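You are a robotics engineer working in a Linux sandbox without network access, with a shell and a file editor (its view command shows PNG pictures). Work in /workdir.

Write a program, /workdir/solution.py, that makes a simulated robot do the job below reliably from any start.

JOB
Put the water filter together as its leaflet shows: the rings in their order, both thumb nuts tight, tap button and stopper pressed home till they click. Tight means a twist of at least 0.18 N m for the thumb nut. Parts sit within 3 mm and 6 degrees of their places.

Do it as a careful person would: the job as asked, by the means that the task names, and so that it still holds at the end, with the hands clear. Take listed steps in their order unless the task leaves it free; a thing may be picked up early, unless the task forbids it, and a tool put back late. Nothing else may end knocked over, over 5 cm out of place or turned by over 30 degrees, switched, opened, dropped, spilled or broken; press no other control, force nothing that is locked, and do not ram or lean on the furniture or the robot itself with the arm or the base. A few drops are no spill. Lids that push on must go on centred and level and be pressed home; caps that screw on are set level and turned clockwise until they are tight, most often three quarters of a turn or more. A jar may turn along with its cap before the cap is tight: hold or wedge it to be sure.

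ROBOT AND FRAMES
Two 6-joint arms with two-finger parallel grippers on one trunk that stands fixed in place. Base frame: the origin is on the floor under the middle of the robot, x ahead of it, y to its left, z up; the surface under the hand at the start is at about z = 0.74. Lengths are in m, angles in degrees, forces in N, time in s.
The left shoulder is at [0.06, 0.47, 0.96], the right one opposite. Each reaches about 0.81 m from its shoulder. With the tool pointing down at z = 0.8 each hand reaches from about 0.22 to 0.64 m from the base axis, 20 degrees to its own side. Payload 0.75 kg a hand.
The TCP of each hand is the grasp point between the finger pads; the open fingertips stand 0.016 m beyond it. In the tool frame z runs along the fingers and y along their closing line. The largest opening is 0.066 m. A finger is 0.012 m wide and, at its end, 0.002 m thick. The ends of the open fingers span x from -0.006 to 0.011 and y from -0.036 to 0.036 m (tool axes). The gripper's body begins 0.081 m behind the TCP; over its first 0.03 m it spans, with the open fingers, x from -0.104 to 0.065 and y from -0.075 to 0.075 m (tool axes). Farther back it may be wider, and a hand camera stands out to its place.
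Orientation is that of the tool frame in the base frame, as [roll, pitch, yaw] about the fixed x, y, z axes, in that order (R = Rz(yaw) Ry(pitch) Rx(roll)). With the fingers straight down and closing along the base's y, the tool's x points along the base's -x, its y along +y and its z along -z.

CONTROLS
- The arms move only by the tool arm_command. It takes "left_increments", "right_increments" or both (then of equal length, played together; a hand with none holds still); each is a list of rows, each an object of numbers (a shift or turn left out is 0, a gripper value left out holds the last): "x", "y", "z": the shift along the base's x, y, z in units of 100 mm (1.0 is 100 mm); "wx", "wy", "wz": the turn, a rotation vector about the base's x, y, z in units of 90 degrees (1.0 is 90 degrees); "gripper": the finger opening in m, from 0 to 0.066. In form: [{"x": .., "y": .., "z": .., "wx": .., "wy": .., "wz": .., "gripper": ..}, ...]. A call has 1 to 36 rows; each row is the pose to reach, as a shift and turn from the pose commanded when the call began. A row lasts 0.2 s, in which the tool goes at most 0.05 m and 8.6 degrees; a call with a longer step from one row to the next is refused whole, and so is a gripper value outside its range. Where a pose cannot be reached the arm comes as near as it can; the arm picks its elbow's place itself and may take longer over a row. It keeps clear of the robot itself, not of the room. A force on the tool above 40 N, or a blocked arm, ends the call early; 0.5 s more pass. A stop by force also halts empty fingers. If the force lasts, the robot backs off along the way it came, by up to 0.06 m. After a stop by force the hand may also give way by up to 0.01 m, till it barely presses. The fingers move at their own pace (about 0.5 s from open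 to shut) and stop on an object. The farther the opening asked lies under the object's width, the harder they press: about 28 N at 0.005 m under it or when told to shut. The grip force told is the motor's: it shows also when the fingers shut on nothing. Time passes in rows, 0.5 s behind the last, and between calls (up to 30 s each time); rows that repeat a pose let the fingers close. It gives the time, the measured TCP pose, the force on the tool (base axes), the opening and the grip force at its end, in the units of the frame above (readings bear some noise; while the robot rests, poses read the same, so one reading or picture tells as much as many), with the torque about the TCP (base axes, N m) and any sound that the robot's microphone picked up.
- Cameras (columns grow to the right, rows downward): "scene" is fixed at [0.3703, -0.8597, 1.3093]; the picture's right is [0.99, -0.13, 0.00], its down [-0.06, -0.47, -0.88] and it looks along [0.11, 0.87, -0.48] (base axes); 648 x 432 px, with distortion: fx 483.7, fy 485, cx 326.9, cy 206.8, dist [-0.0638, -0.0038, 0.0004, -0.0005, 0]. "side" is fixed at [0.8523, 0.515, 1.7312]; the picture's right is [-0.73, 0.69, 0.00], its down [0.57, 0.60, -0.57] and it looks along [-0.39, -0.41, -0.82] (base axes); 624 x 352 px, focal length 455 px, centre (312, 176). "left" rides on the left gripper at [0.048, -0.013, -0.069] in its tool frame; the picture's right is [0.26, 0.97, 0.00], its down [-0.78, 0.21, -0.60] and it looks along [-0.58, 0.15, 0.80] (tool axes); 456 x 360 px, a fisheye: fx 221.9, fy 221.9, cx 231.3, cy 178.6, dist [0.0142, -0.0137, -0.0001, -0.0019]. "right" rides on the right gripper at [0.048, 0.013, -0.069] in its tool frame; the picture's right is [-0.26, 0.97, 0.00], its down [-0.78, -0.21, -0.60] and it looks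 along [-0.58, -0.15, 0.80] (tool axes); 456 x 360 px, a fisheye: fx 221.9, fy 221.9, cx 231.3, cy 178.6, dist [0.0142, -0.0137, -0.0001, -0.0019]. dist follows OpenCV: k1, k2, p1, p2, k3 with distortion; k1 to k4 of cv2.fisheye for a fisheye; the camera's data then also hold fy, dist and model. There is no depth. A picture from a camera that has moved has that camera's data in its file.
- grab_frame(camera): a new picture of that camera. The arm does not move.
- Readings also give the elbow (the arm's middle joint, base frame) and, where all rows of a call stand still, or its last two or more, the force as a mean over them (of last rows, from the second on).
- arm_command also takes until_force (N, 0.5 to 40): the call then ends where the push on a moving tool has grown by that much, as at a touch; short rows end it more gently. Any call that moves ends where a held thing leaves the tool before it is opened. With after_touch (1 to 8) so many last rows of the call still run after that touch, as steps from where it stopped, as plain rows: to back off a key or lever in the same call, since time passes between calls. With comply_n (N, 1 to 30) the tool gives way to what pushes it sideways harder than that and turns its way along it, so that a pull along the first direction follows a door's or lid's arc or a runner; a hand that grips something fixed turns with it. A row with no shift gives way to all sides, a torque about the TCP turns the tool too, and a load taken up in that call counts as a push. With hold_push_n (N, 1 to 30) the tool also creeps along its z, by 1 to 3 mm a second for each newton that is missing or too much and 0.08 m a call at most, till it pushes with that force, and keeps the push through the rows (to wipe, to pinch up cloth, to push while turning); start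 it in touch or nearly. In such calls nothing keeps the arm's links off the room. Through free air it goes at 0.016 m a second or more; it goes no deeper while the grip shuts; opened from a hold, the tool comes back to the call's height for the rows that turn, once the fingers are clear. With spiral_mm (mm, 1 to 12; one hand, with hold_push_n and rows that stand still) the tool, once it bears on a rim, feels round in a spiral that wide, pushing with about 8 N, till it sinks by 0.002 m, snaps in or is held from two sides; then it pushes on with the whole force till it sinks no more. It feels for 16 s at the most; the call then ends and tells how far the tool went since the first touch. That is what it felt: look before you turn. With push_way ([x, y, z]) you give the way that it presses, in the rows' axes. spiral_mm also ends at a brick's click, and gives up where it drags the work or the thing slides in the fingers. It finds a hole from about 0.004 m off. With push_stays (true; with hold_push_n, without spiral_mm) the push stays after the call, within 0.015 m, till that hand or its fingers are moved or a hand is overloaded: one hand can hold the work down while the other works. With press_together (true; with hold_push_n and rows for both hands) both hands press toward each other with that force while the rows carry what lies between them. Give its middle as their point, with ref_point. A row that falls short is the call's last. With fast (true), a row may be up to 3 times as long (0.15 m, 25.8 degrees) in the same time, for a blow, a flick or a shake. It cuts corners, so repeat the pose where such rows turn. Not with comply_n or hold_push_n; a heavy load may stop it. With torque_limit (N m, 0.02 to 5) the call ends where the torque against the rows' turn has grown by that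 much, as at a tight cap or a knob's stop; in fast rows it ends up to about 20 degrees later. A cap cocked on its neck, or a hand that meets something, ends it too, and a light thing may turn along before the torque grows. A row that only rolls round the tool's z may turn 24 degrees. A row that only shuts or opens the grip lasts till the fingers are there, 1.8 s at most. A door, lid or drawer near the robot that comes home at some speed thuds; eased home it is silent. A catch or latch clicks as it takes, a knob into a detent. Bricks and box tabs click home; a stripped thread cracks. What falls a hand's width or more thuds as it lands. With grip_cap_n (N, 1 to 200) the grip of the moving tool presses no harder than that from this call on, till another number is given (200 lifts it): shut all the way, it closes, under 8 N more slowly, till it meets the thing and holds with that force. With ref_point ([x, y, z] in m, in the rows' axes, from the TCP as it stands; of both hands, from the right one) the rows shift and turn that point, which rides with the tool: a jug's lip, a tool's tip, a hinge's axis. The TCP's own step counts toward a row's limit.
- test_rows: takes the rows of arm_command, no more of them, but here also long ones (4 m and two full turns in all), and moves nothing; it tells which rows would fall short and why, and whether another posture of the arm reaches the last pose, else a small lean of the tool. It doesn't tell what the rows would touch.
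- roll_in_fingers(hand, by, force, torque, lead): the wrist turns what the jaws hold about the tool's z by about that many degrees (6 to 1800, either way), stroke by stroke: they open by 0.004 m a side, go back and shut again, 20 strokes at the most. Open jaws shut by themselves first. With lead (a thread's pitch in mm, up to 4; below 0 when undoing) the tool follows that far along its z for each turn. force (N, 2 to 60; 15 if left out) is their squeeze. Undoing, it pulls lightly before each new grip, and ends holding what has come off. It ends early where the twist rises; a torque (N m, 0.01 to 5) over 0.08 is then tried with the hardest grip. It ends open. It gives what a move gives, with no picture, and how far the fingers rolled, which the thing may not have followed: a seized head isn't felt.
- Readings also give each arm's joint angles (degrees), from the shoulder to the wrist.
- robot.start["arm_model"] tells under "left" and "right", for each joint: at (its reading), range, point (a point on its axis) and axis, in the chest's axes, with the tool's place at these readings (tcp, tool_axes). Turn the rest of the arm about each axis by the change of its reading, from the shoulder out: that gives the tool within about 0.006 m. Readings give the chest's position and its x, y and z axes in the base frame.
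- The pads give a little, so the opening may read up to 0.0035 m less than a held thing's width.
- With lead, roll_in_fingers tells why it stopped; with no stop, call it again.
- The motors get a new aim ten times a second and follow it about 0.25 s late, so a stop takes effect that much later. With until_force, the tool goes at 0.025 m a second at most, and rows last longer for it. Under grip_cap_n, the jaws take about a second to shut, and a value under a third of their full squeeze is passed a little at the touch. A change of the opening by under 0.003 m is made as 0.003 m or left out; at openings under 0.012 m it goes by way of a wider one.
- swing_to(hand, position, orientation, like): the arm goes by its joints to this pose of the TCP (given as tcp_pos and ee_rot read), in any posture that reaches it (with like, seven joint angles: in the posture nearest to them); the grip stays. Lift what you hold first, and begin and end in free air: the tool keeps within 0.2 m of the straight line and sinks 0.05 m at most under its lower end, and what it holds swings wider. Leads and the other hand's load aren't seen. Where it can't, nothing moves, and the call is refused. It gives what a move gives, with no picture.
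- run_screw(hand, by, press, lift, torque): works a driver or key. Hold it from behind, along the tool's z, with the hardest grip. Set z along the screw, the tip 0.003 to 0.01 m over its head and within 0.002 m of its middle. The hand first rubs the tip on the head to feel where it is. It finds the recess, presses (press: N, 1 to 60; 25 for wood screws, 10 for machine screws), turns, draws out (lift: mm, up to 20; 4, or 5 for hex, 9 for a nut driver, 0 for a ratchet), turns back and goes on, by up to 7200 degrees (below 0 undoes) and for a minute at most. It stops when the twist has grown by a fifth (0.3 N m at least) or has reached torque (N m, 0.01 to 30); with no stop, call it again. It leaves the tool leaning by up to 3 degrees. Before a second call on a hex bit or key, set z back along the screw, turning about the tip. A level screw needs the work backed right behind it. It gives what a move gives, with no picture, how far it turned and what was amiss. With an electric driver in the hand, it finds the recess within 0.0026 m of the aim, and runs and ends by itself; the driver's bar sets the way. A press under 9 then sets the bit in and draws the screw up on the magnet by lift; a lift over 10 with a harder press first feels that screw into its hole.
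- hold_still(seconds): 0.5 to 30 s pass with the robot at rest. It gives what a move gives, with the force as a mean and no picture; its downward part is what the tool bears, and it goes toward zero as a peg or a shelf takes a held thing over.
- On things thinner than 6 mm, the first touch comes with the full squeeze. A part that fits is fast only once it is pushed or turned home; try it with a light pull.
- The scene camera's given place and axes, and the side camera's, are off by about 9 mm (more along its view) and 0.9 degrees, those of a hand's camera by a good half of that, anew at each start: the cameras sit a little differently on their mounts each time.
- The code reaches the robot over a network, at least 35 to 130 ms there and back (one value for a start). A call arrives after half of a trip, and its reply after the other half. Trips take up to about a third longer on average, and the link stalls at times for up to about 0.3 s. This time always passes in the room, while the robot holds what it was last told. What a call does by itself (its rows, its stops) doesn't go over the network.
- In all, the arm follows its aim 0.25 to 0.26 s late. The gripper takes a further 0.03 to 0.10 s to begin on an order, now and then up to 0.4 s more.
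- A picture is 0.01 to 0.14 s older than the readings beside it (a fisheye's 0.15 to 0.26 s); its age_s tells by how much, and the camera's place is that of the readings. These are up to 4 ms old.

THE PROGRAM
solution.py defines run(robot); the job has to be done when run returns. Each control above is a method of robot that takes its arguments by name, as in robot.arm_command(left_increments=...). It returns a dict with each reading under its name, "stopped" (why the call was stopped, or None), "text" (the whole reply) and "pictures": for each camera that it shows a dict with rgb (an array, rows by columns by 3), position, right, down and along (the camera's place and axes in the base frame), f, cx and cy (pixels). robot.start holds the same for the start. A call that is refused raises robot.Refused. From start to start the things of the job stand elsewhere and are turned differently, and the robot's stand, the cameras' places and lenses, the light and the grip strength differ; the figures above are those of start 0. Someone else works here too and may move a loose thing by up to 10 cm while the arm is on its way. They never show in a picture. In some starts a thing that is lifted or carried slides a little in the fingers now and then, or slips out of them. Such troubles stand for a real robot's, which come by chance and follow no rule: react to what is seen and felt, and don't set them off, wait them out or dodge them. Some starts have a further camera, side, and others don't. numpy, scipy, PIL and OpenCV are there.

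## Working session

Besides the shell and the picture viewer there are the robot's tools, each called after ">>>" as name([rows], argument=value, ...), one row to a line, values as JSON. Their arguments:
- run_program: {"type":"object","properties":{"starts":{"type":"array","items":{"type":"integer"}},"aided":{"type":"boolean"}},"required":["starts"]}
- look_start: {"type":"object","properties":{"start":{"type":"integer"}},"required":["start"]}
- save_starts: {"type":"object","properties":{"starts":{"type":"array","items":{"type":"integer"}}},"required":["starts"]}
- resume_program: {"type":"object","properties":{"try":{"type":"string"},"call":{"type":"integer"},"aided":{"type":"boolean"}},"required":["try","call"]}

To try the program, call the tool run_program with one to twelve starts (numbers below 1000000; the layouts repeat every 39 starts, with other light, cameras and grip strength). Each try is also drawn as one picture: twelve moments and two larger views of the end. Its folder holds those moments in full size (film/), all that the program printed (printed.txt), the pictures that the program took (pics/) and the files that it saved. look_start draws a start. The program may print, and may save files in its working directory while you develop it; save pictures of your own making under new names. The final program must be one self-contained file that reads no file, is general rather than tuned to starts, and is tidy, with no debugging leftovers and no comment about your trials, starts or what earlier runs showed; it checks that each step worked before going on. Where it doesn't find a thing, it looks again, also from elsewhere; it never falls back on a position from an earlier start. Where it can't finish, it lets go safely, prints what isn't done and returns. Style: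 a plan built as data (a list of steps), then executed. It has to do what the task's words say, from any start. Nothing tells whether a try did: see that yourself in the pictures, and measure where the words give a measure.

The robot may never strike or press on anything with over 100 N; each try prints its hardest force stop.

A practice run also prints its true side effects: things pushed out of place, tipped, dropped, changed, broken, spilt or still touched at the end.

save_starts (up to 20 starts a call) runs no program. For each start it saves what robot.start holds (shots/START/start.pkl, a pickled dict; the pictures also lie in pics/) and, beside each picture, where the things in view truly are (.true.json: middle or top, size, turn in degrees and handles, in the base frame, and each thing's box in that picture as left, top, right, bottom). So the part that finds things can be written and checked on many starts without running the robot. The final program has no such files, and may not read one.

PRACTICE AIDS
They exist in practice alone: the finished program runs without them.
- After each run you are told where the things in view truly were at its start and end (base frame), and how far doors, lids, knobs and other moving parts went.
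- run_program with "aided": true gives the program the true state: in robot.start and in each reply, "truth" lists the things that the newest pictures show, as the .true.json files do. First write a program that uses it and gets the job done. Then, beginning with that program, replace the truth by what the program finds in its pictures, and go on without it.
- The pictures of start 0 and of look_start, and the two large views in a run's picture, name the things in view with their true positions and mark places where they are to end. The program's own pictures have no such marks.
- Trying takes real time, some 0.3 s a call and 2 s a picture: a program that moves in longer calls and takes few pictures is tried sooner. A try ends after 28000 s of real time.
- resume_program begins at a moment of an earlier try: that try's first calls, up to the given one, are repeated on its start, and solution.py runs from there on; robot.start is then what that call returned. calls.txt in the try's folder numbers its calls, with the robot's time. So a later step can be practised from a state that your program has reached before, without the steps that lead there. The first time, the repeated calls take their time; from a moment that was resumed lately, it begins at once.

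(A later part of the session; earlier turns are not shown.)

```bash
cd /workdir; cat src/d_shapes.py src/e_fitting.py
```

```text
# ---------------------------------------------------------------- shapes

TABLE, BOARD = 0.740, 0.752


class Kind:
    """A sort of part, made of upright tubes: inner and outer radius, bottom, top, x, y (mm).

    The grip is given by its width, its height and its distance from the axis. Clearness is how well its edges show."""

    def __init__(self, name, colour, tubes, grip=(0, 0, 0), glass=(), count=2, two_faced=False, clearness=1.0):
        self.name, self.colour, self.count, self.two_faced, self.clearness = name, colour, count, two_faced, clearness
        self.solids = 1e-3 * np.array([list(tube) + [0] * (6 - len(tube)) for tube in [*tubes, *glass]], float)
        self.tubes = self.solids[:len(tubes)]
        self.width, self.grip_height, self.grip_radius = 1e-3 * np.array(grip)
        self.radius = self.tubes[:, 1].max()
        self.bottom, self.top = self.tubes[:, 2].min(), self.tubes[:, 3].max()
        self.extent = math.hypot(self.radius, max(self.top, -self.bottom))
        self.rims = self._rims()

    def _rims(self):
        """Points along all circular edges: place, tangent, outward direction, spacing."""
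        rows = []
        for inner, outer, low, high, x, y in self.tubes:
            for radius, outward in ((outer, 1), (inner, -1)) if inner else ((outer, 1),):
                count = int(np.clip(radius / 0.0005, 12, 96))
                angle = (np.arange(count) + 0.5) * 2 * math.pi / count
                spoke = np.column_stack([np.cos(angle), np.sin(angle), np.zeros(count)])
                for z, upward in ((low, -1), (high, 1)):
                    rows.append(np.column_stack([radius * spoke + [x, y, z], np.cross(UP, spoke),
                                                 outward * spoke + upward * UP,
                                                 np.full(count, radius * 2 * math.pi / count)]))
        rows = np.vstack(rows)
        beside = 2e-4 * rows[:, 6:9] * [1, 1, -1]
        return rows[np.minimum(self.distance(rows[:, :3] + beside, self.tubes), self.distance(rows[:, :3] - beside, self.tubes)) > 0]

    def edges(self, eye):
        """The rims and the side outlines that can be seen from the eye, in the same form."""
        rows = [self.rims]
        for _, outer, low, high, x, y in self.tubes:
            distance, count = math.hypot(eye[0] - x, eye[1] - y), min(int((high - low) / 0.003), 24)
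            for side in (-1, 1) if distance > outer and count else ():
                angle = math.atan2(eye[1] - y, eye[0] - x) + side * math.acos(outer / distance)
                c, s, step = math.cos(angle), math.sin(angle), (high - low) / count
                rows.append(np.array([[x + outer * c, y + outer * s, low + (i + 0.5) * step, 0, 0, 1, c, s, 0, step]
                                      for i in range(count)]))
        rows = np.vstack(rows)
        return rows[self.depth(eye, rows[:, :3] + 3e-4 * rows[:, 6:9]) < 1e-5]

    def depth(self, eye, points, beyond=0.0):
        """How far the lines from the eye to the points, and so much beyond, run inside the body."""
        inner, outer, low, high = self.tubes.T[:4]
        way = points - eye
        length = norm(way, axis=1, keepdims=True)
        way = way / length + 1e-12
        first, second = (low - eye[2]) / way[:, 2:], (high - eye[2]) / way[:, 2:]
        enter, leave = np.minimum(first, second).clip(0), np.minimum(np.maximum(first, second), length + beyond)
        offset = eye[:2] - self.tubes[:, 4:]
        flat = (way[:, :2] ** 2).sum(1, keepdims=True)
        nearest = -(way[:, :2] @ offset.T) / flat
        total = 0.0
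        for radius, sign in ((outer, 1), (inner, -1)):
            half = np.sqrt((nearest ** 2 - ((offset ** 2).sum(1) - radius ** 2) / flat).clip(0))
            total = total + sign * (np.minimum(leave, nearest + half) - np.maximum(enter, nearest - half)).clip(0)
        return total.sum(1)

    def distance(self, points, tubes=None):
        """Distance of points from the body; negative inside."""
        inner, outer, low, high, x, y = (self.solids if tubes is None else tubes).T
        radius, z = np.hypot(points[..., :1] - x, points[..., 1:2] - y), points[..., 2:]
        across, along = np.maximum(radius - outer, np.where(inner > 0, inner - radius, -1)), np.maximum(low - z, z - high)
        return (np.hypot(across.clip(0), along.clip(0)) + np.maximum(across, along).clip(max=0)).min(-1)


RODS = Kind("rods", None, [(0, 3.8, 133.4, 219.2, 0, 39), (0, 3.8, 133.4, 219.2, 0, -39)])
TAP = Kind("tap", None, [(0, 11, 39, 62.4, 116.1), (0, 3.3, 62.4, 75, 116.1)])
BASE = Kind("base", None, [(0, 87.7, 0, 38), (0, 85, 38, 123.4), (0, 88.1, 123.4, 133.4), (76, 78.7, 133.4, 142.8),
                           *1e3 * RODS.tubes, *1e3 * TAP.tubes], glass=[(0, 13, 22, 60, 100)], count=1)
BUTTON = Kind("tap button", "red", [(3.8, 13.4, -8.5, 3), (0, 13.4, 3, 7), (0, 12.2, 7, 9)], grip=(26, 0, 0), count=1)
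SEAT = Kind("rubber seat", "blue", [(5.9, 28, -4.5, 4.5)], grip=(56, 2, 0), two_faced=True)
MINERAL = Kind("mineral ring", "red", [(5.8, 20, -9, 9)], grip=(40, 0, 0), two_faced=True)
CARBON = Kind("carbon ring", "black", [(5.8, 19.9, -9, 9)], grip=(40, 0, 0), two_faced=True)
SAND = Kind("sand ring", "yellow", [(5.7, 20, -9, 9)], grip=(40, 0, 0), two_faced=True)
CANDLE = Kind("ceramic candle", "white", [(22, 26.7, -31.3, 29.1), (4.1, 23.6, 25, 31)], grip=(54, 14, 0), clearness=0.65)
NUT = Kind("thumb nut", "blue", [(3.9, 9, -8, -4), (3.9, 14.3, -4, 8)], grip=(29, 1, 0))
TANK = Kind("upper tank", None, [(81.7, 86.4, -52.5, -42), (82, 86.4, 40, 52)], grip=(5, 36, 84),
            glass=[(82, 86, -42, 40)], count=1, two_faced=True)
LID = Kind("tank lid", None, [(0, 79, -17, -8), (0, 88.2, -8, -5), (14.5, 18.5, -5, 17)], grip=(37, 6, 0), count=1)
STOPPER = Kind("filler stopper", "blue", [(0, 12.4, -12.5, -2.6), (0, 19, -2.6, 11), (0, 17.6, 11, 12.5)], grip=(38, 6, 0), count=1, clearness=0.9)
RINGS = (MINERAL, CARBON, SAND)
KINDS = (BASE, BUTTON, SEAT, MINERAL, CARBON, SAND, CANDLE, NUT, TANK, LID, STOPPER)
# The large things, each with the height at which a small part that falls on it comes to lie.
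DECKS = {BASE: 0.1334, TANK: TANK.bottom, LID: -0.005}


def lying(kind, place, axis, ground):
    """The pose of a part at a place, with its axis along a direction and its lowest point on the ground."""
    rotation = turn_onto(UP, axis)
    return pose([*place[:2], ground - (kind.rims[:, :3] @ rotation[2]).min()], rotation)


# ---------------------------------------------------------------- fitting shapes to pictures

FLAT = np.array([0.02, 0.02, 1e-4, 2e-4, 2e-4, 1e-4])
STANDING = np.array([0.02, 0.02, 1e-4, 1e-4, 1e-4, 0.1])
LOOSE = np.array([0.02, 0.02, 0.02, 0.3, 0.3, 1e-4])
NEARLY = np.array([0.003, 0.003, 0.0015, 0.03, 0.03, 1e-4])
UPRIGHT = np.array([0.003, 0.003, 0.003, 0.01, 0.01, 1e-4])
GRIPPED = np.array([0.004, 1e-4, 0.004, 1e-4, 1e-4, 1e-4])
PIVOTED = np.array([0.004, 1e-4, 0.004, 1e-4, 0.15, 1e-4])
TWISTED = np.array([0.004, 2e-4, 0.004, 0.06, 0.15, 1e-4])


@dataclass(eq=False)
class Thing:
    """A part, with its pose in the room (in the tool frame while held) and how sure that is, in its own axes."""
    kind: Kind
    pose: np.ndarray
    spread: np.ndarray = field(default_factory=FLAT.copy)
    holder: Calibration = None
    stretch: tuple = (1.0, 1.0, 1.0)
    doubted: bool = False

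    @property
    def place(self):
        return self.pose[:3, 3]

    @property
    def axis(self):
        return self.pose[:3, 2]

    def stiffness(self):
        """Inverse covariance of the pose's error. The spread of a held thing is that at the pinch."""
        at = adjoint(pose(-carry(inverse(self.pose), PINCH))) if self.holder else np.eye(6)
        return at.T @ np.diag(self.spread ** -2.0) @ at


@dataclass(eq=False)
class View:
    """A picture, where it was taken from, and the error found in that."""
    picture: Picture
    calibration: Calibration
    angles: np.ndarray
    opening: float
    error: np.ndarray = field(default_factory=lambda: np.zeros(6))
    known: tuple = (None, None)

    def camera(self):
        state = self.error.tobytes() + self.calibration.errors.tobytes()
        if self.known[0] != state:
            self.known = state, nudged(self.calibration.tool(self.angles) @ self.calibration.mount(), self.error)
        return self.known[1]

    def stiffness(self):
        """Inverse covariance of the camera's error: mostly play in the arm's joints."""
        play = self.calibration.camera_slopes(self.angles)[:, :6] * np.repeat([6e-4, 0.0012], 3)
        return np.linalg.inv(np.diag(np.repeat([2e-4, 5e-4], 3) ** 2) + play @ play.T)

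    def locate(self, thing, camera):
        """The thing's pose in the camera's frame."""
        return inverse(thing.holder.mount() if thing.holder else camera) @ thing.pose

    def sees(self, points, others, camera):
        """Which points (camera frame) lie in the picture, clear of the fingers and of other things."""
        seen = self.picture.contains(self.picture.project(points))
        if seen.any():
            mount = self.calibration.mount()
            seen &= ~behind_fingers(mount[:3, 3], carry(mount, points), self.opening)
        ways = points / norm(points, axis=1, keepdims=True)
        for other in others if seen.any() else ():
            if other.holder in (None, self.calibration):
                T = self.locate(other, camera)
                if (norm(T[:3, 3]) ** 2 - (ways @ T[:3, 3]) ** 2).min() < other.kind.extent ** 2:
                    seen &= other.kind.depth(inverse(T)[:3, 3], carry(inverse(T), points)) < 5e-4
        return seen


@dataclass
class Edges:
    """Points on a thing's edges as one view should show them."""
    pixels: np.ndarray
    normals: np.ndarray
    slopes: np.ndarray
    share: np.ndarray
    outline: np.ndarray
    points: np.ndarray


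def expected_edges(view, thing, others=()):
    camera, picture = view.camera(), view.picture
    T = view.locate(thing, camera)
    if thing.holder not in (None, view.calibration) or angle_between(T[:3, 3], UP) > 1.1 + thing.kind.extent / norm(T[:3, 3]):
        return None
    eye = inverse(T)[:3, 3] / thing.stretch
    T[:3, :3] *= thing.stretch
    rows = thing.kind.edges(eye)
    if len(rows):
        rows = rows[view.sees(carry(T, rows[:, :3]), [other for other in others if other is not thing], camera)]
    if len(rows) < 6:
        return None
    points, outward = rows[:, :3], rows[:, 6:9]
    seen = carry(T, points)
    slopes = picture.slopes(seen) @ T[:3, :3]
    tangents = np.einsum("nij,nj->ni", slopes, rows[:, 3:6])
    stretch = norm(tangents, axis=1) + 1e-9
    normals = tangents[:, ::-1] * [1, -1] / stretch[:, None]
    normals *= np.where(np.einsum("ni,nij,nj->n", normals, slopes, outward) < 0, -1, 1)[:, None]
    push = np.einsum("ni,nij->nj", normals, slopes)
    return Edges(picture.project(seen), normals, np.hstack([push, np.cross(points, push)]),
                 (stretch * rows[:, 9] / 4).clip(max=1), thing.kind.depth(eye, points + 3e-4 * outward, 1.0) < 1e-5, points)


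def contrast(change):
    """Strength of a change in colour; hue counts for more than brightness."""
    grey = change.mean(-1)
    return np.sqrt(0.5 * grey ** 2 + 1.5 * ((change - grey[..., None]) ** 2).sum(-1))


def nearest_edges(picture, edges, reach, colour=None):
    """Offset to the likeliest edge across each expected point, and how much it counts."""
    along = np.arange(-reach - 1, reach + 1.01, 0.5)
    line = edges.pixels[:, None] + edges.normals[:, None] * along[:, None]
    sideways = (edges.normals[:, ::-1] * [1, -1])[:, None]
    profile = sum(picture.sample(line + step * sideways) for step in (-1, 0, 1)) / 3
    strength, along = contrast(profile[:, 2:] - profile[:, :-2]), along[1:-1]
    before, peak, after = strength[:, :-2], strength[:, 1:-1], strength[:, 2:]
    merit = np.sqrt(peak) * np.exp(-0.5 * (along[1:-1] / reach) ** 2) * ((peak >= before) & (peak > after))
    if colour not in (None, "white"):
        inside, outside = (picture.sample(line[:, 2:-2] + step * edges.normals[:, None], picture.likeness(colour))
                           for step in (-2, 2))
        merit *= np.where(edges.outline[:, None], 0.3 + (inside - outside).clip(0), 0.3 + inside)
    best = np.arange(len(merit)), merit.argmax(1)
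    before, peak, after = before[best], peak[best], after[best]
    offset = along[1:-1][best[1]] + 0.25 * ((before - after) / (before - 2 * peak + after - 1e-9)).clip(-2, 2)
    return offset, ((peak - 2.5) / 8).clip(0, 1) * (merit[best] > 0) * edges.share


def adjust(views, things, reaches=(5, 3, 2, 2), others=(), cameras=False, calibrations=()):
    """Moves things, and if asked the cameras and calibrations, till the things' edges lie on those in the pictures."""
    free_views = list(views) if cameras else []
    blocks = [*things, *free_views, *calibrations]
    ends = np.cumsum([18 if isinstance(block, Calibration) else 6 for block in blocks])
    slots = {id(block): np.arange(start, end) for block, start, end in zip(blocks, np.r_[0, ends], ends)}
    expected = [thing.pose for thing in things]
    prior = block_diag(*[block.stiffness() for block in [*things, *free_views]], *[np.diag(arm.spread ** -2.0) for arm in calibrations])
    for reach in reaches:
        pull = prior @ np.concatenate([difference(thing.pose, start) for thing, start in zip(things, expected)]
                                      + [-view.error for view in free_views]
                                      + [arm.expected - arm.errors for arm in calibrations])
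        terms = []
        for view in views:
            camera = view.camera()
            moves, index = (np.eye(6), slots[id(view)]) if cameras else (np.zeros((6, 0)), np.arange(0))
            if view.calibration in calibrations:
                moves = np.hstack([moves, view.calibration.camera_slopes(view.angles)])
                index = np.r_[index, slots[id(view.calibration)]]
            for thing in things:
                edges = expected_edges(view, thing, dict.fromkeys([*things, *others]))
                if edges:
                    seen_from = 0 * moves if thing.holder else -adjoint(inverse(view.locate(thing, camera))) @ moves
                    terms.append((np.r_[slots[id(thing)], index], edges.slopes @ np.hstack([np.eye(6), seen_from]),
                                  edges.outline, *nearest_edges(view.picture, edges, reach, thing.kind.colour)))
        step = np.zeros(ends[-1])
        for scale in (reach, reach / 2, max(reach / 4, 0.6)):
            H, b = prior.copy(), pull.copy()
            for index, J, outline, offset, weight in terms:
                weight = weight / (1 + ((offset - J @ step[index]) / scale) ** 2)
                # An outline may look a little too wide or narrow all round, through blur and glare.
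                widen = weight * outline
                weighted = J.T * weight - np.outer(J.T @ widen, widen) / (widen.sum() + 0.25 ** -2)
                H[np.ix_(index, index)] += weighted @ J
                b[index] += weighted @ offset
            step = np.linalg.solve(H, b)
        for thing in things:
            thing.pose = nudged(thing.pose, step[slots[id(thing)]])
        for view in free_views:
            view.error = view.error + step[slots[id(view)]]
        for arm in calibrations:
            arm.errors = arm.errors + step[slots[id(arm)]]


def agreement(views, thing, others=()):
    """The share of a thing's expected edges that the views show."""
    found, total = 0.0, 4.0
    for view in views:
        edges = expected_edges(view, thing, others)
        if edges:
            tolerance = max(1.0, 7e-4 * np.median(norm(edges.slopes[:, :3], axis=1)))
            offset, weight = nearest_edges(view.picture, edges, round(2 * tolerance), thing.kind.colour)
            found, total = found + weight @ np.exp(-(offset / tolerance) ** 2), total + edges.share.sum()
    return found / total / thing.kind.clearness


def refit(views, thing, others=(), reaches=(8, 5, 3, 2, 2)):
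    """Fits a thing from where it is thought to be. Tells how well it then agrees with the views."""
    adjust(views, [thing], reaches, others)
    return agreement(views, thing, others)


def ring_kind(views, ring, others):
    """Tells the rings apart by the colour of their faces: dark and dull, more yellow than red, or more red than yellow."""
    spokes = np.array([slanted(90, heading) for heading in np.radians(np.arange(0, 360, 15))])
    normals = np.vstack([0 * spokes + UP, 0 * spokes - UP, spokes])
    points = np.vstack([0.013 * spokes + ring.kind.top * UP, 0.013 * spokes + ring.kind.bottom * UP, ring.kind.radius * spokes])
    colours = [np.zeros((0, 3))]
    for view in views:
        T = view.locate(ring, view.camera())
        seen = (normals @ unit(inverse(T)[:3, 3]) > 0.3) & view.sees(carry(T, points), others, view.camera())
        colours.append(view.picture.sample(view.picture.project(carry(T, points))[None])[0][seen])
    r, g, b = np.vstack(colours).T
    if len(r) < 12:
        return ring.kind
    redness = np.mean(0.7 * (r - g) - (g - b))
    return CARBON if np.median(2 * r - b) + 2 * abs(redness) < 220 else SAND if redness < -14 else MINERAL
```

```bash
cd /workdir; cat src/f_arm.py src/g_room.py
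```

```text
# ---------------------------------------------------------------- moving an arm

WIDE_OPEN, LIGHT_PUSH = 0.066, 3.0
# The joints are springs with dry friction that grows with their load.
LINK_WEIGHTS = (16.0, 10.0, 4.0)
SAG = np.radians([0.0, 0.205, 0.18, 0.55, 0.45, 0.0])
GIVE = np.radians([0.44, 0.205, 0.18, 0.9, 0.8, 2.8])
STICTION = np.radians([0.26, 0.11, 0.11, 0.1, 0.08, 0.27])
DRAG = np.radians([0.0, 0.1, 0.1, 0.0, 0.0, 0.0])


class Trouble(Exception):
    """A step did not work out."""


class Stopped(Trouble):
    """A move ended early."""


def sag_and_friction(angles, push=(0.0, 0.0, 0.0)):
    """How far a command has to lead each joint to bear the arm and a push at the tool, and how much more to move it."""
    *frames, tool = joint_frames(angles)
    ends = [T[:3, 3] for T in (frames[1], frames[2], frames[4], tool)]
    levers = [weight * (end - start) for weight, start, end in zip(LINK_WEIGHTS, ends, ends[1:])]
    weight = np.array([T[:3, axis] @ np.cross(sum(levers[first:], np.zeros(3)), UP)
                       for T, axis, first in zip(frames, JOINT_AXES, (0, 0, 1, 2, 2, 3))])
    load = np.dot(push, jacobian(angles)[:3])
    return SAG * weight + GIVE * load, STICTION + DRAG * abs(weight + load)


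def straight_path(start, goal, step, turn_step=5.0):
    """Evenly spaced poses on the line from start (left out) to goal."""
    shift, vector = goal[:3, 3] - start[:3, 3], turn_vector(goal[:3, :3] @ start[:3, :3].T)
    count = max(1, math.ceil(norm(shift) / step), math.ceil(deg(norm(vector)) / turn_step))
    return np.array([pose(start[:3, 3] + part * shift, turn(part * vector) @ start[:3, :3])
                     for part in np.arange(1, count + 1) / count])


def joint_path(postures, step=0.03, turn_step=6.5):
    """Postures along the joints' straight way through the given ones (the first left out), a row apart."""
    path = []
    for start, end in zip(postures, postures[1:]):
        tools = joint_frames(np.linspace(start, end, 9))[-1]
        shift = norm(np.diff(tools[:, :3, 3], axis=0), axis=1).max()
        swing = Rotation.from_matrix(tools[1:, :3, :3] @ np.swapaxes(tools[:-1, :3, :3], 1, 2)).magnitude().max()
        count = math.ceil(max(8 * shift / step, deg(8 * swing) / turn_step, deg(abs(end - start).max()) / 10, 1e-3))
        path.extend(np.linspace(start, end, count + 1)[1:])


class Arm:
    """One arm, moved in true poses. It keeps track of its command (the aim) and of how far that leads each joint."""

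    def __init__(self, robot, name):
        self.robot, self.name = robot, name
        start = robot.start
        shoulder = np.add(start["chest position"], start["arm_model"][name]["point"][1])
        mount = inverse(self.read_pose(start)) @ Picture(start["pictures"][name]).read_pose
        self.calibration = Calibration(shoulder, mount)
        self.held, self.clicked = None, False
        self.note(start)
        self.take_aim_at_rest()

    def take_aim_at_rest(self):
        """Takes the aim to be the one that holds the arm where it is."""
        self.lead = sag_and_friction(self.angles)[0]
        self.aim, self.aim_checks = self.calibration.read_tool(self.angles + self.lead), 0

    def read_pose(self, reply):
        rotation = Rotation.from_euler("xyz", reply[self.name + "_ee_rot"], degrees=True)
        return pose(reply[self.name + "_tcp_pos"], rotation.as_matrix())

    def note(self, reply):
        self.reply = reply
        self.angles = self.calibration.read_angles(self.read_pose(reply))
        self.opening = reply[self.name + "_opening"]
        self.clicked |= "snap" in str(reply.get("heard"))

    @property
    def tool(self):
        return self.calibration.tool(self.angles)

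    @property
    def leeway(self):
        """How far a move may go into barred postures: at least as far as the arm is in them now."""
        return max(LEEWAY, rad(1) - comfort(self.angles))

    def holds(self, kind):
        """Whether the shut fingers are kept apart as by a part of that kind; their pads give a little."""
        return self.opening > 0.7 * kind.width - 0.0028

    def row(self, aim, grip):
        shift, vector = aim[:3, 3] - self.aim[:3, 3], turn_vector(aim[:3, :3] @ self.aim[:3, :3].T)
        row = dict(zip(("x", "y", "z", "wx", "wy", "wz"), np.r_[shift / 0.1, vector / rad(90)].round(6).tolist()))
        return row if grip is None else {**row, "gripper": float(np.clip(grip, 0, WIDE_OPEN))}

    def send(self, aims, grip=None, **options):
        """Plays aims as rows."""
        path = np.vstack([straight_path(start, end, 0.045, 8.5) for start, end in zip([self.aim, *aims], aims)])
        for batch in np.array_split(path, math.ceil(len(path) / 36)):
            self.note(self.robot.arm_command(**{self.name + "_increments": [self.row(aim, grip) for aim in batch]}, **options))
            self.aim = batch[-1]
            if self.reply["stopped"]:
                self.take_aim_at_rest()
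                raise Stopped(f"the {self.name} arm was stopped: {self.reply['stopped']}")

    def follow(self, postures, grip=None, push=(0.0, 0.0, 0.0), checks=2, **options):
        """Goes through the postures, leading each joint by its sag and friction.

        In free air the aim is checked at the end, and a miss is made up for."""
        if comfort(postures).min() < -self.leeway:
            raise Trouble(f"the {self.name} arm cannot go that way")
        last, run = self.angles, np.zeros(6)
        for batch in np.array_split(postures, math.ceil(len(postures) / 28)):
            aims = []
            for posture in batch:
                sag, friction = sag_and_friction(posture, push)
                self.lead = (self.lead + 12 * (posture - last)).clip(sag - friction, sag + friction)
                run = np.where(run * (posture - last) < 0, 0, run) + posture - last
                aims.append(self.calibration.read_tool(posture + self.lead))
                last = posture
            self.send(aims + aims[-1:] * 2, grip, **options)
        if checks and self.check_aim(last + self.lead, abs(run) > rad(1.5)) > 0.003:
            self.follow(postures[-1:], checks=checks - 1)

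    def check_aim(self, aimed, sliding):
        """Corrects the aim as it is believed to stand, by where the joints have come to rest. Tells by how much."""
        sag, friction = sag_and_friction(self.angles)
        lead = np.where(sliding, self.lead, (aimed - self.angles).clip(sag - friction, sag + friction))
        step = difference(self.aim, self.calibration.read_tool(self.angles + lead))
        self.aim_checks = 1 if norm(step[:3]) > 0.006 else min(self.aim_checks + 1, 4)
        self.aim = nudged(self.aim, step / self.aim_checks)
        return norm(step[:3]) / self.aim_checks

    def go_straight(self, goal, step=0.015, **options):
        self.follow(self.calibration.angles(straight_path(self.tool, goal, step)), **options)

    def creep(self, aim, rows, way=-UP):
        """Creeps along a way for so many rows, pushing lightly. Tells how far it went."""
        before, start = self.angles, self.tool
        self.send([aim] * rows, hold_push_n=LIGHT_PUSH, push_way=way.tolist())
        went = (self.tool - start)[:3, 3] @ way
        sag, friction = sag_and_friction(self.angles, LIGHT_PUSH * way * (rows > 2 and went < 0.008))
        self.lead = (self.lead + 12 * (self.angles - before)).clip(sag - friction, sag + friction)
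        crept = (self.calibration.read_tool(self.angles + self.lead) - self.aim)[:3, 3] @ way
        self.aim, self.aim_checks = shifted(self.aim, crept * way), 1
        return went

    def close_in(self, goal, point, way=-UP):
        """Creeps the last stretch to a goal while the wrist, which sticks least, steers a point of the tool.

        Tells how far short of the goal it has been held up."""
        high, low = shifted(goal, -0.03 * way), shifted(goal, -0.02 * way)
        self.follow(self.calibration.angles(np.vstack([straight_path(self.tool, high, 0.01), straight_path(high, low, 0.004)])))
        self.send([turned_about(self.aim, self.calibration.shoulder[:3, 3], -self.lead[0] * UP)])
        self.lead[0], progress, across = 0.0, [1.0], np.eye(3) - np.outer(way, way)
        while True:
            miss = carry(goal, point) - carry(self.tool, point)
            if miss @ way < 0.001 or sum(progress[-4:]) < 0.001 or len(progress) > 40:
                return miss @ way
            steering = np.linalg.pinv(-across @ skew(self.tool[:3, :3] @ (point + WRIST_TO_TCP * UP)), 0.4)
            vector = 0.8 * steering @ miss * (norm(across @ miss) > 4e-4)
            aim = turned_about(self.aim, carry(self.aim, -WRIST_TO_TCP * UP), vector)
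            progress.append(self.creep(aim, 1 if miss @ way < 0.007 else 2, way))

    def lower(self, height):
        """Creeps down till the tool is at a height or comes to rest on something. Tells how far above that height it is."""
        for _ in range(12):
            left = self.tool[2, 3] - height
            if left < 0.001 or self.creep(self.aim, 8 if left > 0.012 else 5) < 0.0012:
                break
        return self.tool[2, 3] - height

    def relax(self):
        """Takes back any push, so that the tool stays where it is when the fingers open."""
        self.lead = sag_and_friction(self.angles)[0]
        self.send([self.calibration.read_tool(self.angles + self.lead)] * 2)

        self.send([self.aim] * 3, opening)

    def look(self):
        picture = Picture(self.robot.grab_frame(camera=self.name)["pictures"][self.name])
        return View(picture, self.calibration, self.angles, self.opening)


# ---------------------------------------------------------------- keeping clear

BOARD_SIZE = np.array([0.165, 0.44])
PLATFORM_FRONT, PLATFORM_TOP = 0.17, 0.833
FRONT_OF_TABLE, BACK_OF_TABLE, LEAFLET_TOP = 0.2, 0.58, 0.98


def finger_balls():
    """Points on one finger (y outward from its pad), each with the room it should keep."""
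    balls = []
    for z in (16, 9, 1, -8, -18, -30, -42, -56, -70, -84):
        back = 16 - z
        xs = np.linspace(-1.9 - 0.36 * back, 29 if z < -45 else 7.8 + 0.205 * back, 2 + (back > 10) + (back > 40))
        balls += [(x, y, z, 0.05 * back) for x in xs for y in (0.1 * back, min(1.9 + 0.43 * back, 27))]
    return 1e-3 * np.array(balls)


FINGER_BALLS = finger_balls()
HAND_BALLS = 1e-3 * np.array(
    [(x, y, z, 4) for x in (-20, 20) for y in (-73, -45, 45, 73) for z in (-80, -98)]
    + [(0, y, -92, 16) for y in (-58, -30, 0, 30, 58)]
    + [(x, y, z, size) for y in (-9, 9) for x, z, size in ((51, -79, 14), (32, -92, 13), (-92, -119, 24))]
    + [(-60, 0, -121, 19), (-38, 0, -119, 18), (0, 0, -120, 31), (0, 0, -160, 37), (0, 0, -200, 40)])


def gripper_balls(opening):
    finger = FINGER_BALLS + [0, opening / 2, 0, 0]
    return np.vstack([finger, finger * [1, -1, 1, 1], HAND_BALLS])


def arm_balls(calibration, postures, opening, load=None):
    """Centres [posture, ball, axis] and radii of balls that cover the forearm, the gripper and what it holds."""
    frames = calibration.frames(postures)
    balls = gripper_balls(opening)
    if load is not None:
        rim = carry(load.pose, load.kind.rims[::6, :3])
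        balls = np.vstack([balls, np.column_stack([rim, np.full(len(rim), 0.002)])])
    forearm = np.outer([0, 0.06, 0.12, 0.18, 0.24], UP)
    return (np.concatenate([carry(frames[-1], balls[:, :3]), carry(frames[2], forearm)], axis=1),
            np.r_[balls[:, 3], 0.05, 0.04, 0.035, 0.035, 0.04])


def box_distance(excess):
    """Distance from a box, given how far points lie beyond it along each axis."""
    return norm(excess.clip(0), axis=-1) + excess.max(-1).clip(max=0)


def detours(start, goal):
    """Ways for the joints from start to goal, by their corners: straight, raised from the shoulder, then at random."""
    lifts, dice = np.outer([0, 5, 10, 16, 24, 34], [0, -rad(1), 0, 0, 0, 0]), np.random.default_rng(0)
    for up, down in sorted(np.ndindex(6, 6), key=sum):
        yield [start] + [start + lifts[up]] * bool(up) + [goal + lifts[down]] * bool(down) + [goal]
    for scatter in np.radians(np.linspace(3, 25, 400)):
        corners = dice.normal([start, (start + goal) / 2, goal] + dice.choice(lifts, 3), scatter)
        if comfort(corners).min() > 0:
            yield [start, *corners, goal]


class Room:
    """What stands around: the table, the board, the parts and the robot."""

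    def __init__(self, arms):
        self.arms, self.things = arms, []
        self.board = self.backdrop = None
        self.whim, self.balked = np.zeros(6), []

    def beyond_board(self, points):
        """How far points lie outside the board, along each of its axes."""
        return abs(carry(inverse(self.board), points)) - np.r_[BOARD_SIZE, (BOARD - TABLE) / 2]

    def ground_distance(self, points):
        if self.board is None:
            return points[..., 2] - BOARD - BASE.top
        return np.minimum(points[..., 2] - TABLE, box_distance(self.beyond_board(points)))

    def level_at(self, place, inset=0.0):
        """The height of what bears a small part at a place: the base's plate, the lid, the board (so far in) or the table."""
        decks = [thing.place[2] + DECKS[thing.kind] for thing in self.around()
                 if thing.kind in DECKS and norm(thing.place[:2] - place[:2]) < thing.kind.radius]
        return max(decks, default=BOARD if self.beyond_board(np.r_[place[:2], BOARD])[:2].max() < -inset else TABLE)

    def lacks(self, kind):
        return sum(thing.kind is kind and not thing.doubted for thing in self.things) < kind.count

    def around(self, thing=None):
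        """The other things that stand in the room."""
        return [other for other in self.things if other is not thing and not other.holder]

    def gap_at(self, place):
        """How far a place on the table lies outside the nearest thing's circle."""
        return min([norm(thing.place[:2] - place[:2]) - thing.kind.radius for thing in self.around()], default=1.0)

    def misfit(self, thing):
        """From 0 up, how unlikely a thing's pose is: floating over what bears it, sunk in that, toppling, or inside another."""
        points, tilt = carry(thing.pose, thing.kind.rims[:, :3]), tilt_of(thing.pose)
        gap, taken = 1.0, False
        for other in self.around(thing):
            kind, local = other.kind, carry(inverse(other.pose), points)
            gap = min(gap, kind.distance(local).min())
            taken |= norm(other.place - thing.place) < 0.008 and abs(kind.radius - thing.kind.radius) < 0.004
            taken |= kind not in DECKS and kind.distance(local, kind.tubes * [0, 1, 1, 1, 1, 1]).min() < -0.006
        propped = gap < 0.005 or abs(self.beyond_board(thing.place)[:2].max()) < thing.kind.extent
        toppling = not propped and (3 < tilt < 50 or 128 < tilt < 177)
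        return 15 * max(abs(min(gap, self.ground_distance(points).min())) - 0.002, 0.0) + 0.25 * toppling + taken

    def strain(self, postures):
        """A cost for postures near the joints' ends, with the wrist far turned, or like one in which an attempt went wrong.

        The whim lets a new attempt differ from the last."""
        shunned = sum(3 * np.exp(-(norm(postures - posture, axis=1) / rad(25)) ** 2) for posture in self.balked)
        return 3 * np.exp(-comfort(postures).clip(0) / rad(8)) + np.nan_to_num(
            0.15 * (postures[:, 3] ** 2 + postures[:, 5] ** 2) + 1.5 * np.sin(postures @ self.whim) ** 2 + shunned)

    def clearance(self, arm, postures, opening, load=None, things=None, leeway=0.0, wary=False):
        """For each posture the least room that the arm and its load keep, at most 0.03.

        If wary, only half of the room counts that is left behind the fingers."""
        room = np.full(len(postures), -1.0)
        allowed = np.flatnonzero(comfort(postures) > -leeway)
        for first in range(0, len(allowed), 500):
            index = allowed[first:first + 500]
            points, radii = arm_balls(arm.calibration, postures[index], opening, load)
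            gaps = np.minimum(self.ground_distance(points), self.fixture_distance(arm, points)) - radii
            for thing in self.around() if things is None else things:
                near = norm(points - thing.place, axis=-1) < thing.kind.extent + radii + 0.03
                distance = thing.kind.distance(carry(inverse(thing.pose), points[near]))
                gaps[near] = np.minimum(gaps[near], distance - np.broadcast_to(radii, near.shape)[near])
            room[index] = np.minimum(gaps, gaps / (1 + wary * (radii > 0.003))).min(1).clip(max=0.03)
        return room

    def fixture_distance(self, arm, points):
        """Distance from the robot's platform, the arm's own foot and whatever stands behind the board."""
        shoulder = arm.calibration.shoulder[:3, 3]
        distance = np.minimum(box_distance(points[..., ::2] - [PLATFORM_FRONT, PLATFORM_TOP]), box_distance(np.stack(
            [norm(points[..., :2] - shoulder[:2], axis=-1) - 0.103, points[..., 2] - shoulder[2] - 0.04], -1))) - 0.01
        far = points[..., 0] > BACK_OF_TABLE - 0.06
        if self.backdrop is not None and far.any():
            sideways = self.backdrop.query(points[far][:, :2], distance_upper_bound=0.08)[0].clip(max=1)
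            distance[far] = np.minimum(distance[far], np.hypot(sideways, (points[far][:, 2] - LEAFLET_TOP).clip(0)))
        return distance

    def route(self, arm, goal, opening):
        """Postures on a clear way to the goal."""
        first, last = self.clearance(arm, np.array([arm.angles, goal]), opening, arm.held, leeway=np.inf)
        best, most = None, -np.inf
        for count, corners in enumerate(detours(arm.angles, goal)):
            path = joint_path(corners, 0.012, 4)
            room = self.clearance(arm, path, opening, arm.held, leeway=arm.leeway)
            gain = 0.002 * np.arange(len(path)) - 0.001
            wanted = np.minimum(first + gain, last + gain[::-1]).clip(max=0.02)
            if np.all(room > wanted.clip(max=0.004) - 0.001) and (room - wanted).min() > most:
                best, most = corners, (room - wanted).min()
            if most >= (0 if count < 36 else -0.008):
                break
        if best is None:
            raise Trouble(f"there is no clear way for the {arm.name} arm")
        return joint_path(best)
```

```bash
cd /workdir; cat src/h_grasps.py
```

```text
# ---------------------------------------------------------------- choosing grasps

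FINGERS_DOWN = np.diag([-1.0, 1.0, -1.0])
SPINS = np.array([spun(angle) for angle in np.radians(np.arange(0, 360, 12))])
HEADINGS = np.radians(np.arange(0, 360, 45))
HEADROOM, NUT_HEADROOM = 0.045, 0.035
STROKE_STEP = 4


def grasp_pose(kind, lean, rise=0.0, side=0, askew=0.0, spin=0.0):
    """The tool in a part's frame, leaning from its axis by so many degrees and closing across it, squarely or askew."""
    R = turn(rad(spin) * UP) @ turn([rad(askew), 0, 0]) @ turn([0, -rad(lean), 0]) @ FINGERS_DOWN
    height = kind.grip_height + rise * min(max(2 * math.cos(rad(lean)), -1), 1)
    return pose([0, side * kind.grip_radius, height] - R @ PINCH, R)


def square_grasps(kind):
    """The proper ways to hold a kind of part, and what each costs."""
    choices = [(lean, rise, side) for lean in range(-174, 180, 6) for rise in (0, 0.002, 0.004)
               for side in ((-1, 1) if kind.grip_radius else (0,))]
    lean, rise, _ = np.array(choices).T
    return np.array([grasp_pose(kind, *choice) for choice in choices]), np.sin(np.radians(lean)) ** 2 + 3 * (rise / kind.top) ** 2 + 60 * rise + 0.7 * (lean < 0)


def gap_for(kind, narrow=False):
    return min(kind.width + (0.009 if narrow else 0.016), WIDE_OPEN)


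def way_back(tools):
    """The steepest way out from between open fingers."""
    across = tools[..., :3, 1]
    way = UP - across * across[..., 2:]
    return way / norm(way, axis=-1, keepdims=True)


@dataclass
class Stop:
    """A pose where a part lies or is to go, what stands around, and how far above it the way has to be clear."""
    pose: np.ndarray
    things: list
    headroom: float = HEADROOM
    final: bool = False


@dataclass
class Move:
    """Which arm picks a part up, with which pose of the tool, how awkward that is, and where it takes the part."""
    arm: Arm
    tool: np.ndarray
    cost: float
    stop: Stop


def rate_tools(room, arm, tools, kind, stop, spare=0.0005):
    """A cost for each pose of the tool at a stop, infinite if it or the way up from it is out of reach or blocked."""
    cost = np.where(tools[:, 2, 2] < -0.3, 0.0, np.inf)
    least = np.full(len(tools), 0.01)
    things = [*stop.things, Thing(kind, stop.pose)]
    ways = np.tile(UP, (len(tools), 1)) if stop.final else way_back(tools)
    for height in (0, stop.headroom, 0.4 * stop.headroom):
        index = np.flatnonzero(np.isfinite(cost))
        postures = arm.calibration.angles(shifted(tools[index], height * ways[index]))
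        least[index] = np.minimum(least[index], room.clearance(arm, postures, gap_for(kind, stop.final), things=things, wary=True))
        cost[index] = np.where(least[index] > spare, np.maximum(cost[index], room.strain(postures)), np.inf)
    return cost + 3 * np.exp(-least.clip(spare) / 0.002)


def rate_grasps(room, grasps, kind, stop):
    """For each arm and grasp, the best pose of the tool round the part's axis at a stop, and its cost."""
    tools = (stop.pose @ SPINS)[None] @ grasps[:, None]
    costs = np.array([rate_tools(room, arm, tools.reshape(-1, 4, 4), kind, stop).reshape(tools.shape[:2]) for arm in room.arms])
    return tools[np.arange(len(grasps)), costs.argmin(2)], costs.min(2)


def awkward_grasps(room, kind, stop):
    """Grasps for a part in a tight spot, found by trying many and varying the best, and what each costs."""
    dice = np.random.default_rng(0)
    low, high = np.array([[-200, 0, 0, -90, -20], [200, 0.007, 0, 90, 380]])
    choices = dice.uniform(low, high, (12000, 5))
    for scatter in ([6, 0.002, 0, 10, 10], [3, 0.001, 0, 5, 5], [2, 0.0005, 0, 3, 3], [0] * 5):
        grasps = np.array([grasp_pose(kind, *choice) for choice in choices])
        costs = 1 + 200 * choices[:, 1] + 3 * np.sin(np.radians(2 * choices[:, 3])) ** 2
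        best = np.argsort(costs + np.min([rate_tools(room, arm, stop.pose @ grasps, kind, stop, -0.05) for arm in room.arms], axis=0))[:20]
        choices = np.vstack([choices[best], dice.normal(np.repeat(choices[best], 40, axis=0), scatter).clip(low, high)])
    return grasps[best], costs[best]


def ways_to_grip(room, kind, stop):
    """The grasps that take a part at a stop, square ones if there are good ones, with the tool's poses and the costs."""
    grasps, grasp_costs = square_grasps(kind)
    tools, costs = rate_grasps(room, grasps, kind, stop)
    if costs.min() > 3 and kind.radius < 0.03:
        grasps, grasp_costs = map(np.concatenate, zip((grasps, grasp_costs), awkward_grasps(room, kind, stop)))
        tools, costs = rate_grasps(room, grasps, kind, stop)
    return grasps, tools, costs + grasp_costs


def within_reach(room, kind, stop):
    return np.isfinite(rate_grasps(room, square_grasps(kind)[0], kind, stop)[1]).sum() > 3


def free_places(room, kind, things, count=5):
    """Places on the board, far apart, with room for a part and for the fingers round it."""
    places = carry(room.board, [[x, y, 0] for x in np.linspace(-0.125, 0.125, 11) for y in np.linspace(-0.4, 0.4, 33)])
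    gaps = np.min([norm(other.place[:2] - places[:, :2], axis=1) - other.kind.radius - 0.04 * (other.kind is BASE)
                   for other in things], axis=0) - kind.radius
    merit = np.where(gaps > 0.008, gaps.clip(max=0.045) - 0.1 * abs(places[:, 0] - 0.39) - 0.04 * abs(abs(places[:, 1]) - 0.18), -1)
    chosen = []
    while len(chosen) < count and merit.max() > -1:
        chosen.append(places[merit.argmax()])
        merit[norm(places - chosen[-1], axis=1) < 0.11] = -1
    return chosen


def plan_move(room, thing, goal):
    """The first move that takes a part towards its goal: right there, or to a place to regrasp it. None if there is none."""
    kind, others = thing.kind, room.around(thing)
    grasps, grasp_costs = square_grasps(kind)
    stops = [Stop(thing.pose, others), goal]
    tools, costs = zip(*(rate_grasps(room, grasps, kind, stop) for stop in stops))
    sideways = [slanted(90, heading) for heading in HEADINGS if kind.radius < 0.03]
    for axes, enough in (([], 10), ([UP], 19), (sideways, np.inf)) if np.isfinite(costs[0]).any() else ():
        stops += [Stop(lying(kind, place, axis, BOARD), others) for axis in axes for place in free_places(room, kind, others)]
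        costs = [*costs, *(rate_grasps(room, grasps, kind, stop)[1] for stop in stops[len(costs):])]
        moves = np.array(costs)[:, None] + np.array(costs) + grasp_costs
        to_go, towards = dijkstra(np.nan_to_num(moves.min((2, 3)) + 3, posinf=0), indices=1, return_predecessors=True)
        if to_go[0] < enough:
            arm, grasp = divmod(moves[0, towards[0]].argmin(), len(grasps))
            return Move(room.arms[arm], tools[0][arm, grasp], costs[0][arm, grasp], stops[towards[0]])
    return None


def plan_fetch(room, thing, places, others):
    """A move that takes a part to one of the places, gripped askew if need be. None if there is none."""
    kind, tilt = thing.kind, tilt_of(thing.pose)
    axes = [UP] if tilt < 60 else [-UP] if tilt > 150 else [slanted(90, heading) for heading in HEADINGS]
    grasps, tools, costs = ways_to_grip(room, kind, Stop(thing.pose, room.around(thing)))
    few = np.argsort(costs.min(0))[:20]
    best, least = None, np.inf
    for rank, place in enumerate(places):
        for stop in (Stop(lying(kind, place, axis, BOARD), others) for axis in axes):
            totals = costs[:, few] + rate_grasps(room, grasps[few], kind, stop)[1] + 0.5 * rank
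            if totals.min() < least:
                arm, grasp = divmod(totals.argmin(), len(few))
                best, least = Move(room.arms[arm], tools[arm, few[grasp]], costs[arm, few[grasp]], stop), totals.min()
    return best


def find_blocker(room, thing):
    """The thing that keeps the hand from a part most; of equal ones the smallest."""
    others = room.around(thing)
    near = sorted(others, key=lambda other: other.kind.distance(carry(inverse(other.pose), thing.place)))[:3]
    costs = [ways_to_grip(room, thing.kind, Stop(thing.pose, [other for other in others if other is not blocker]))[2].min()
             + 5 * blocker.kind.extent for blocker in near]
    return near[np.argmin(costs)]


def plan_stroke(room, nut, things):
    """The arm and the tool's poses for the longest clockwise turn that can be given to a nut, leaning little if it can be."""
    best, most = (None, []), 0.0
    upright = nut.pose @ np.array([spun(-angle) for angle in np.radians(np.arange(0, 720, STROKE_STEP))])
    for arm in room.arms:
        for lean in range(-60, 78, 6):
            tools = upright @ grasp_pose(NUT, lean, 0.001)
            postures = arm.calibration.angles(tools)
            clear = room.clearance(arm, postures[:len(tools) // 2], gap_for(NUT, True), things=things) > 0.002
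            smooth = np.r_[True, np.nan_to_num(abs(np.diff(postures, axis=0)).max(1), nan=9) < rad(12)]
            for margin, worth in ((rad(9), 1.0), (rad(3), 0.6)):
                fine = np.tile(clear, 2) & smooth & (comfort(postures) > margin)
                first, end = max(np.flatnonzero(np.diff(np.r_[0, fine, 0])).reshape(-1, 2), key=np.ptp, default=(0, 0))
                middle = (first + end) // 2
                merit = worth * min(end - first, 60) / (1 + abs(lean) / 60 + 0.1 * (lean < 0) + 0.1 * room.strain(postures[[middle]])[0])
                if (end - first >= 8 and merit > most
                        and comfort(arm.calibration.angles(shifted(tools[middle], NUT_HEADROOM * UP))) > 0):
                    best, most = (arm, tools[max(first, middle - 30):min(end, middle + 30)]), merit
    return best


# ---------------------------------------------------------------- choosing viewpoints

VIEW_POSES = np.array([pose(rotation=turn_onto(UP, slanted(lean, heading)) @ FINGERS_DOWN) @ spin for spin in SPINS[::3]
                       for lean in (0, 18, 36, 52) for heading in np.radians(np.arange(0, 360, 30 if lean else 360))])


def viewpoint(room, arm, point, distance, views=()):
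    """The cost and the posture of the best look at a point, from about so far before the fingers and from a new side."""
    farther = np.repeat([1.0, 1.6, 2.6], len(VIEW_POSES))
    tools = np.tile(VIEW_POSES, (3, 1, 1))
    tools[:, :3, 3] = point - 0.012 * tools[:, :3, 0] - distance * farther[:, None] * tools[:, :3, 2]
    postures = arm.calibration.angles(tools)
    clear = room.clearance(arm, postures, WIDE_OPEN) > 0.014
    if not clear.any():
        return np.inf, None
    postures, eyes = postures[clear], (tools[clear] @ arm.calibration.mount())[:, :3, 3]
    ways = (eyes - point) / norm(eyes - point, axis=1, keepdims=True)
    cost = (room.strain(postures) + 0.2 * abs(postures - arm.angles).max(1) + 3 * np.log(farther[clear])
            + ((np.arccos(ways[:, 2]) - rad(35)) / rad(25)) ** 2)
    for thing in room.around():
        for corner in carry(inverse(thing.pose), point + CORNERS):
            if 0.003 < thing.kind.distance(corner) < 0.25 and norm(thing.place - point) > 0.01:
                cost += 2 * (thing.kind.depth(corner, carry(inverse(thing.pose), eyes)) > 0)
    for view in views:
        cost += 5 * np.exp(-(np.arccos((ways @ unit(view.camera()[:3, 3] - point)).clip(-1, 1)) / rad(40)) ** 2)
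    return cost.min(), postures[cost.argmin()]
```

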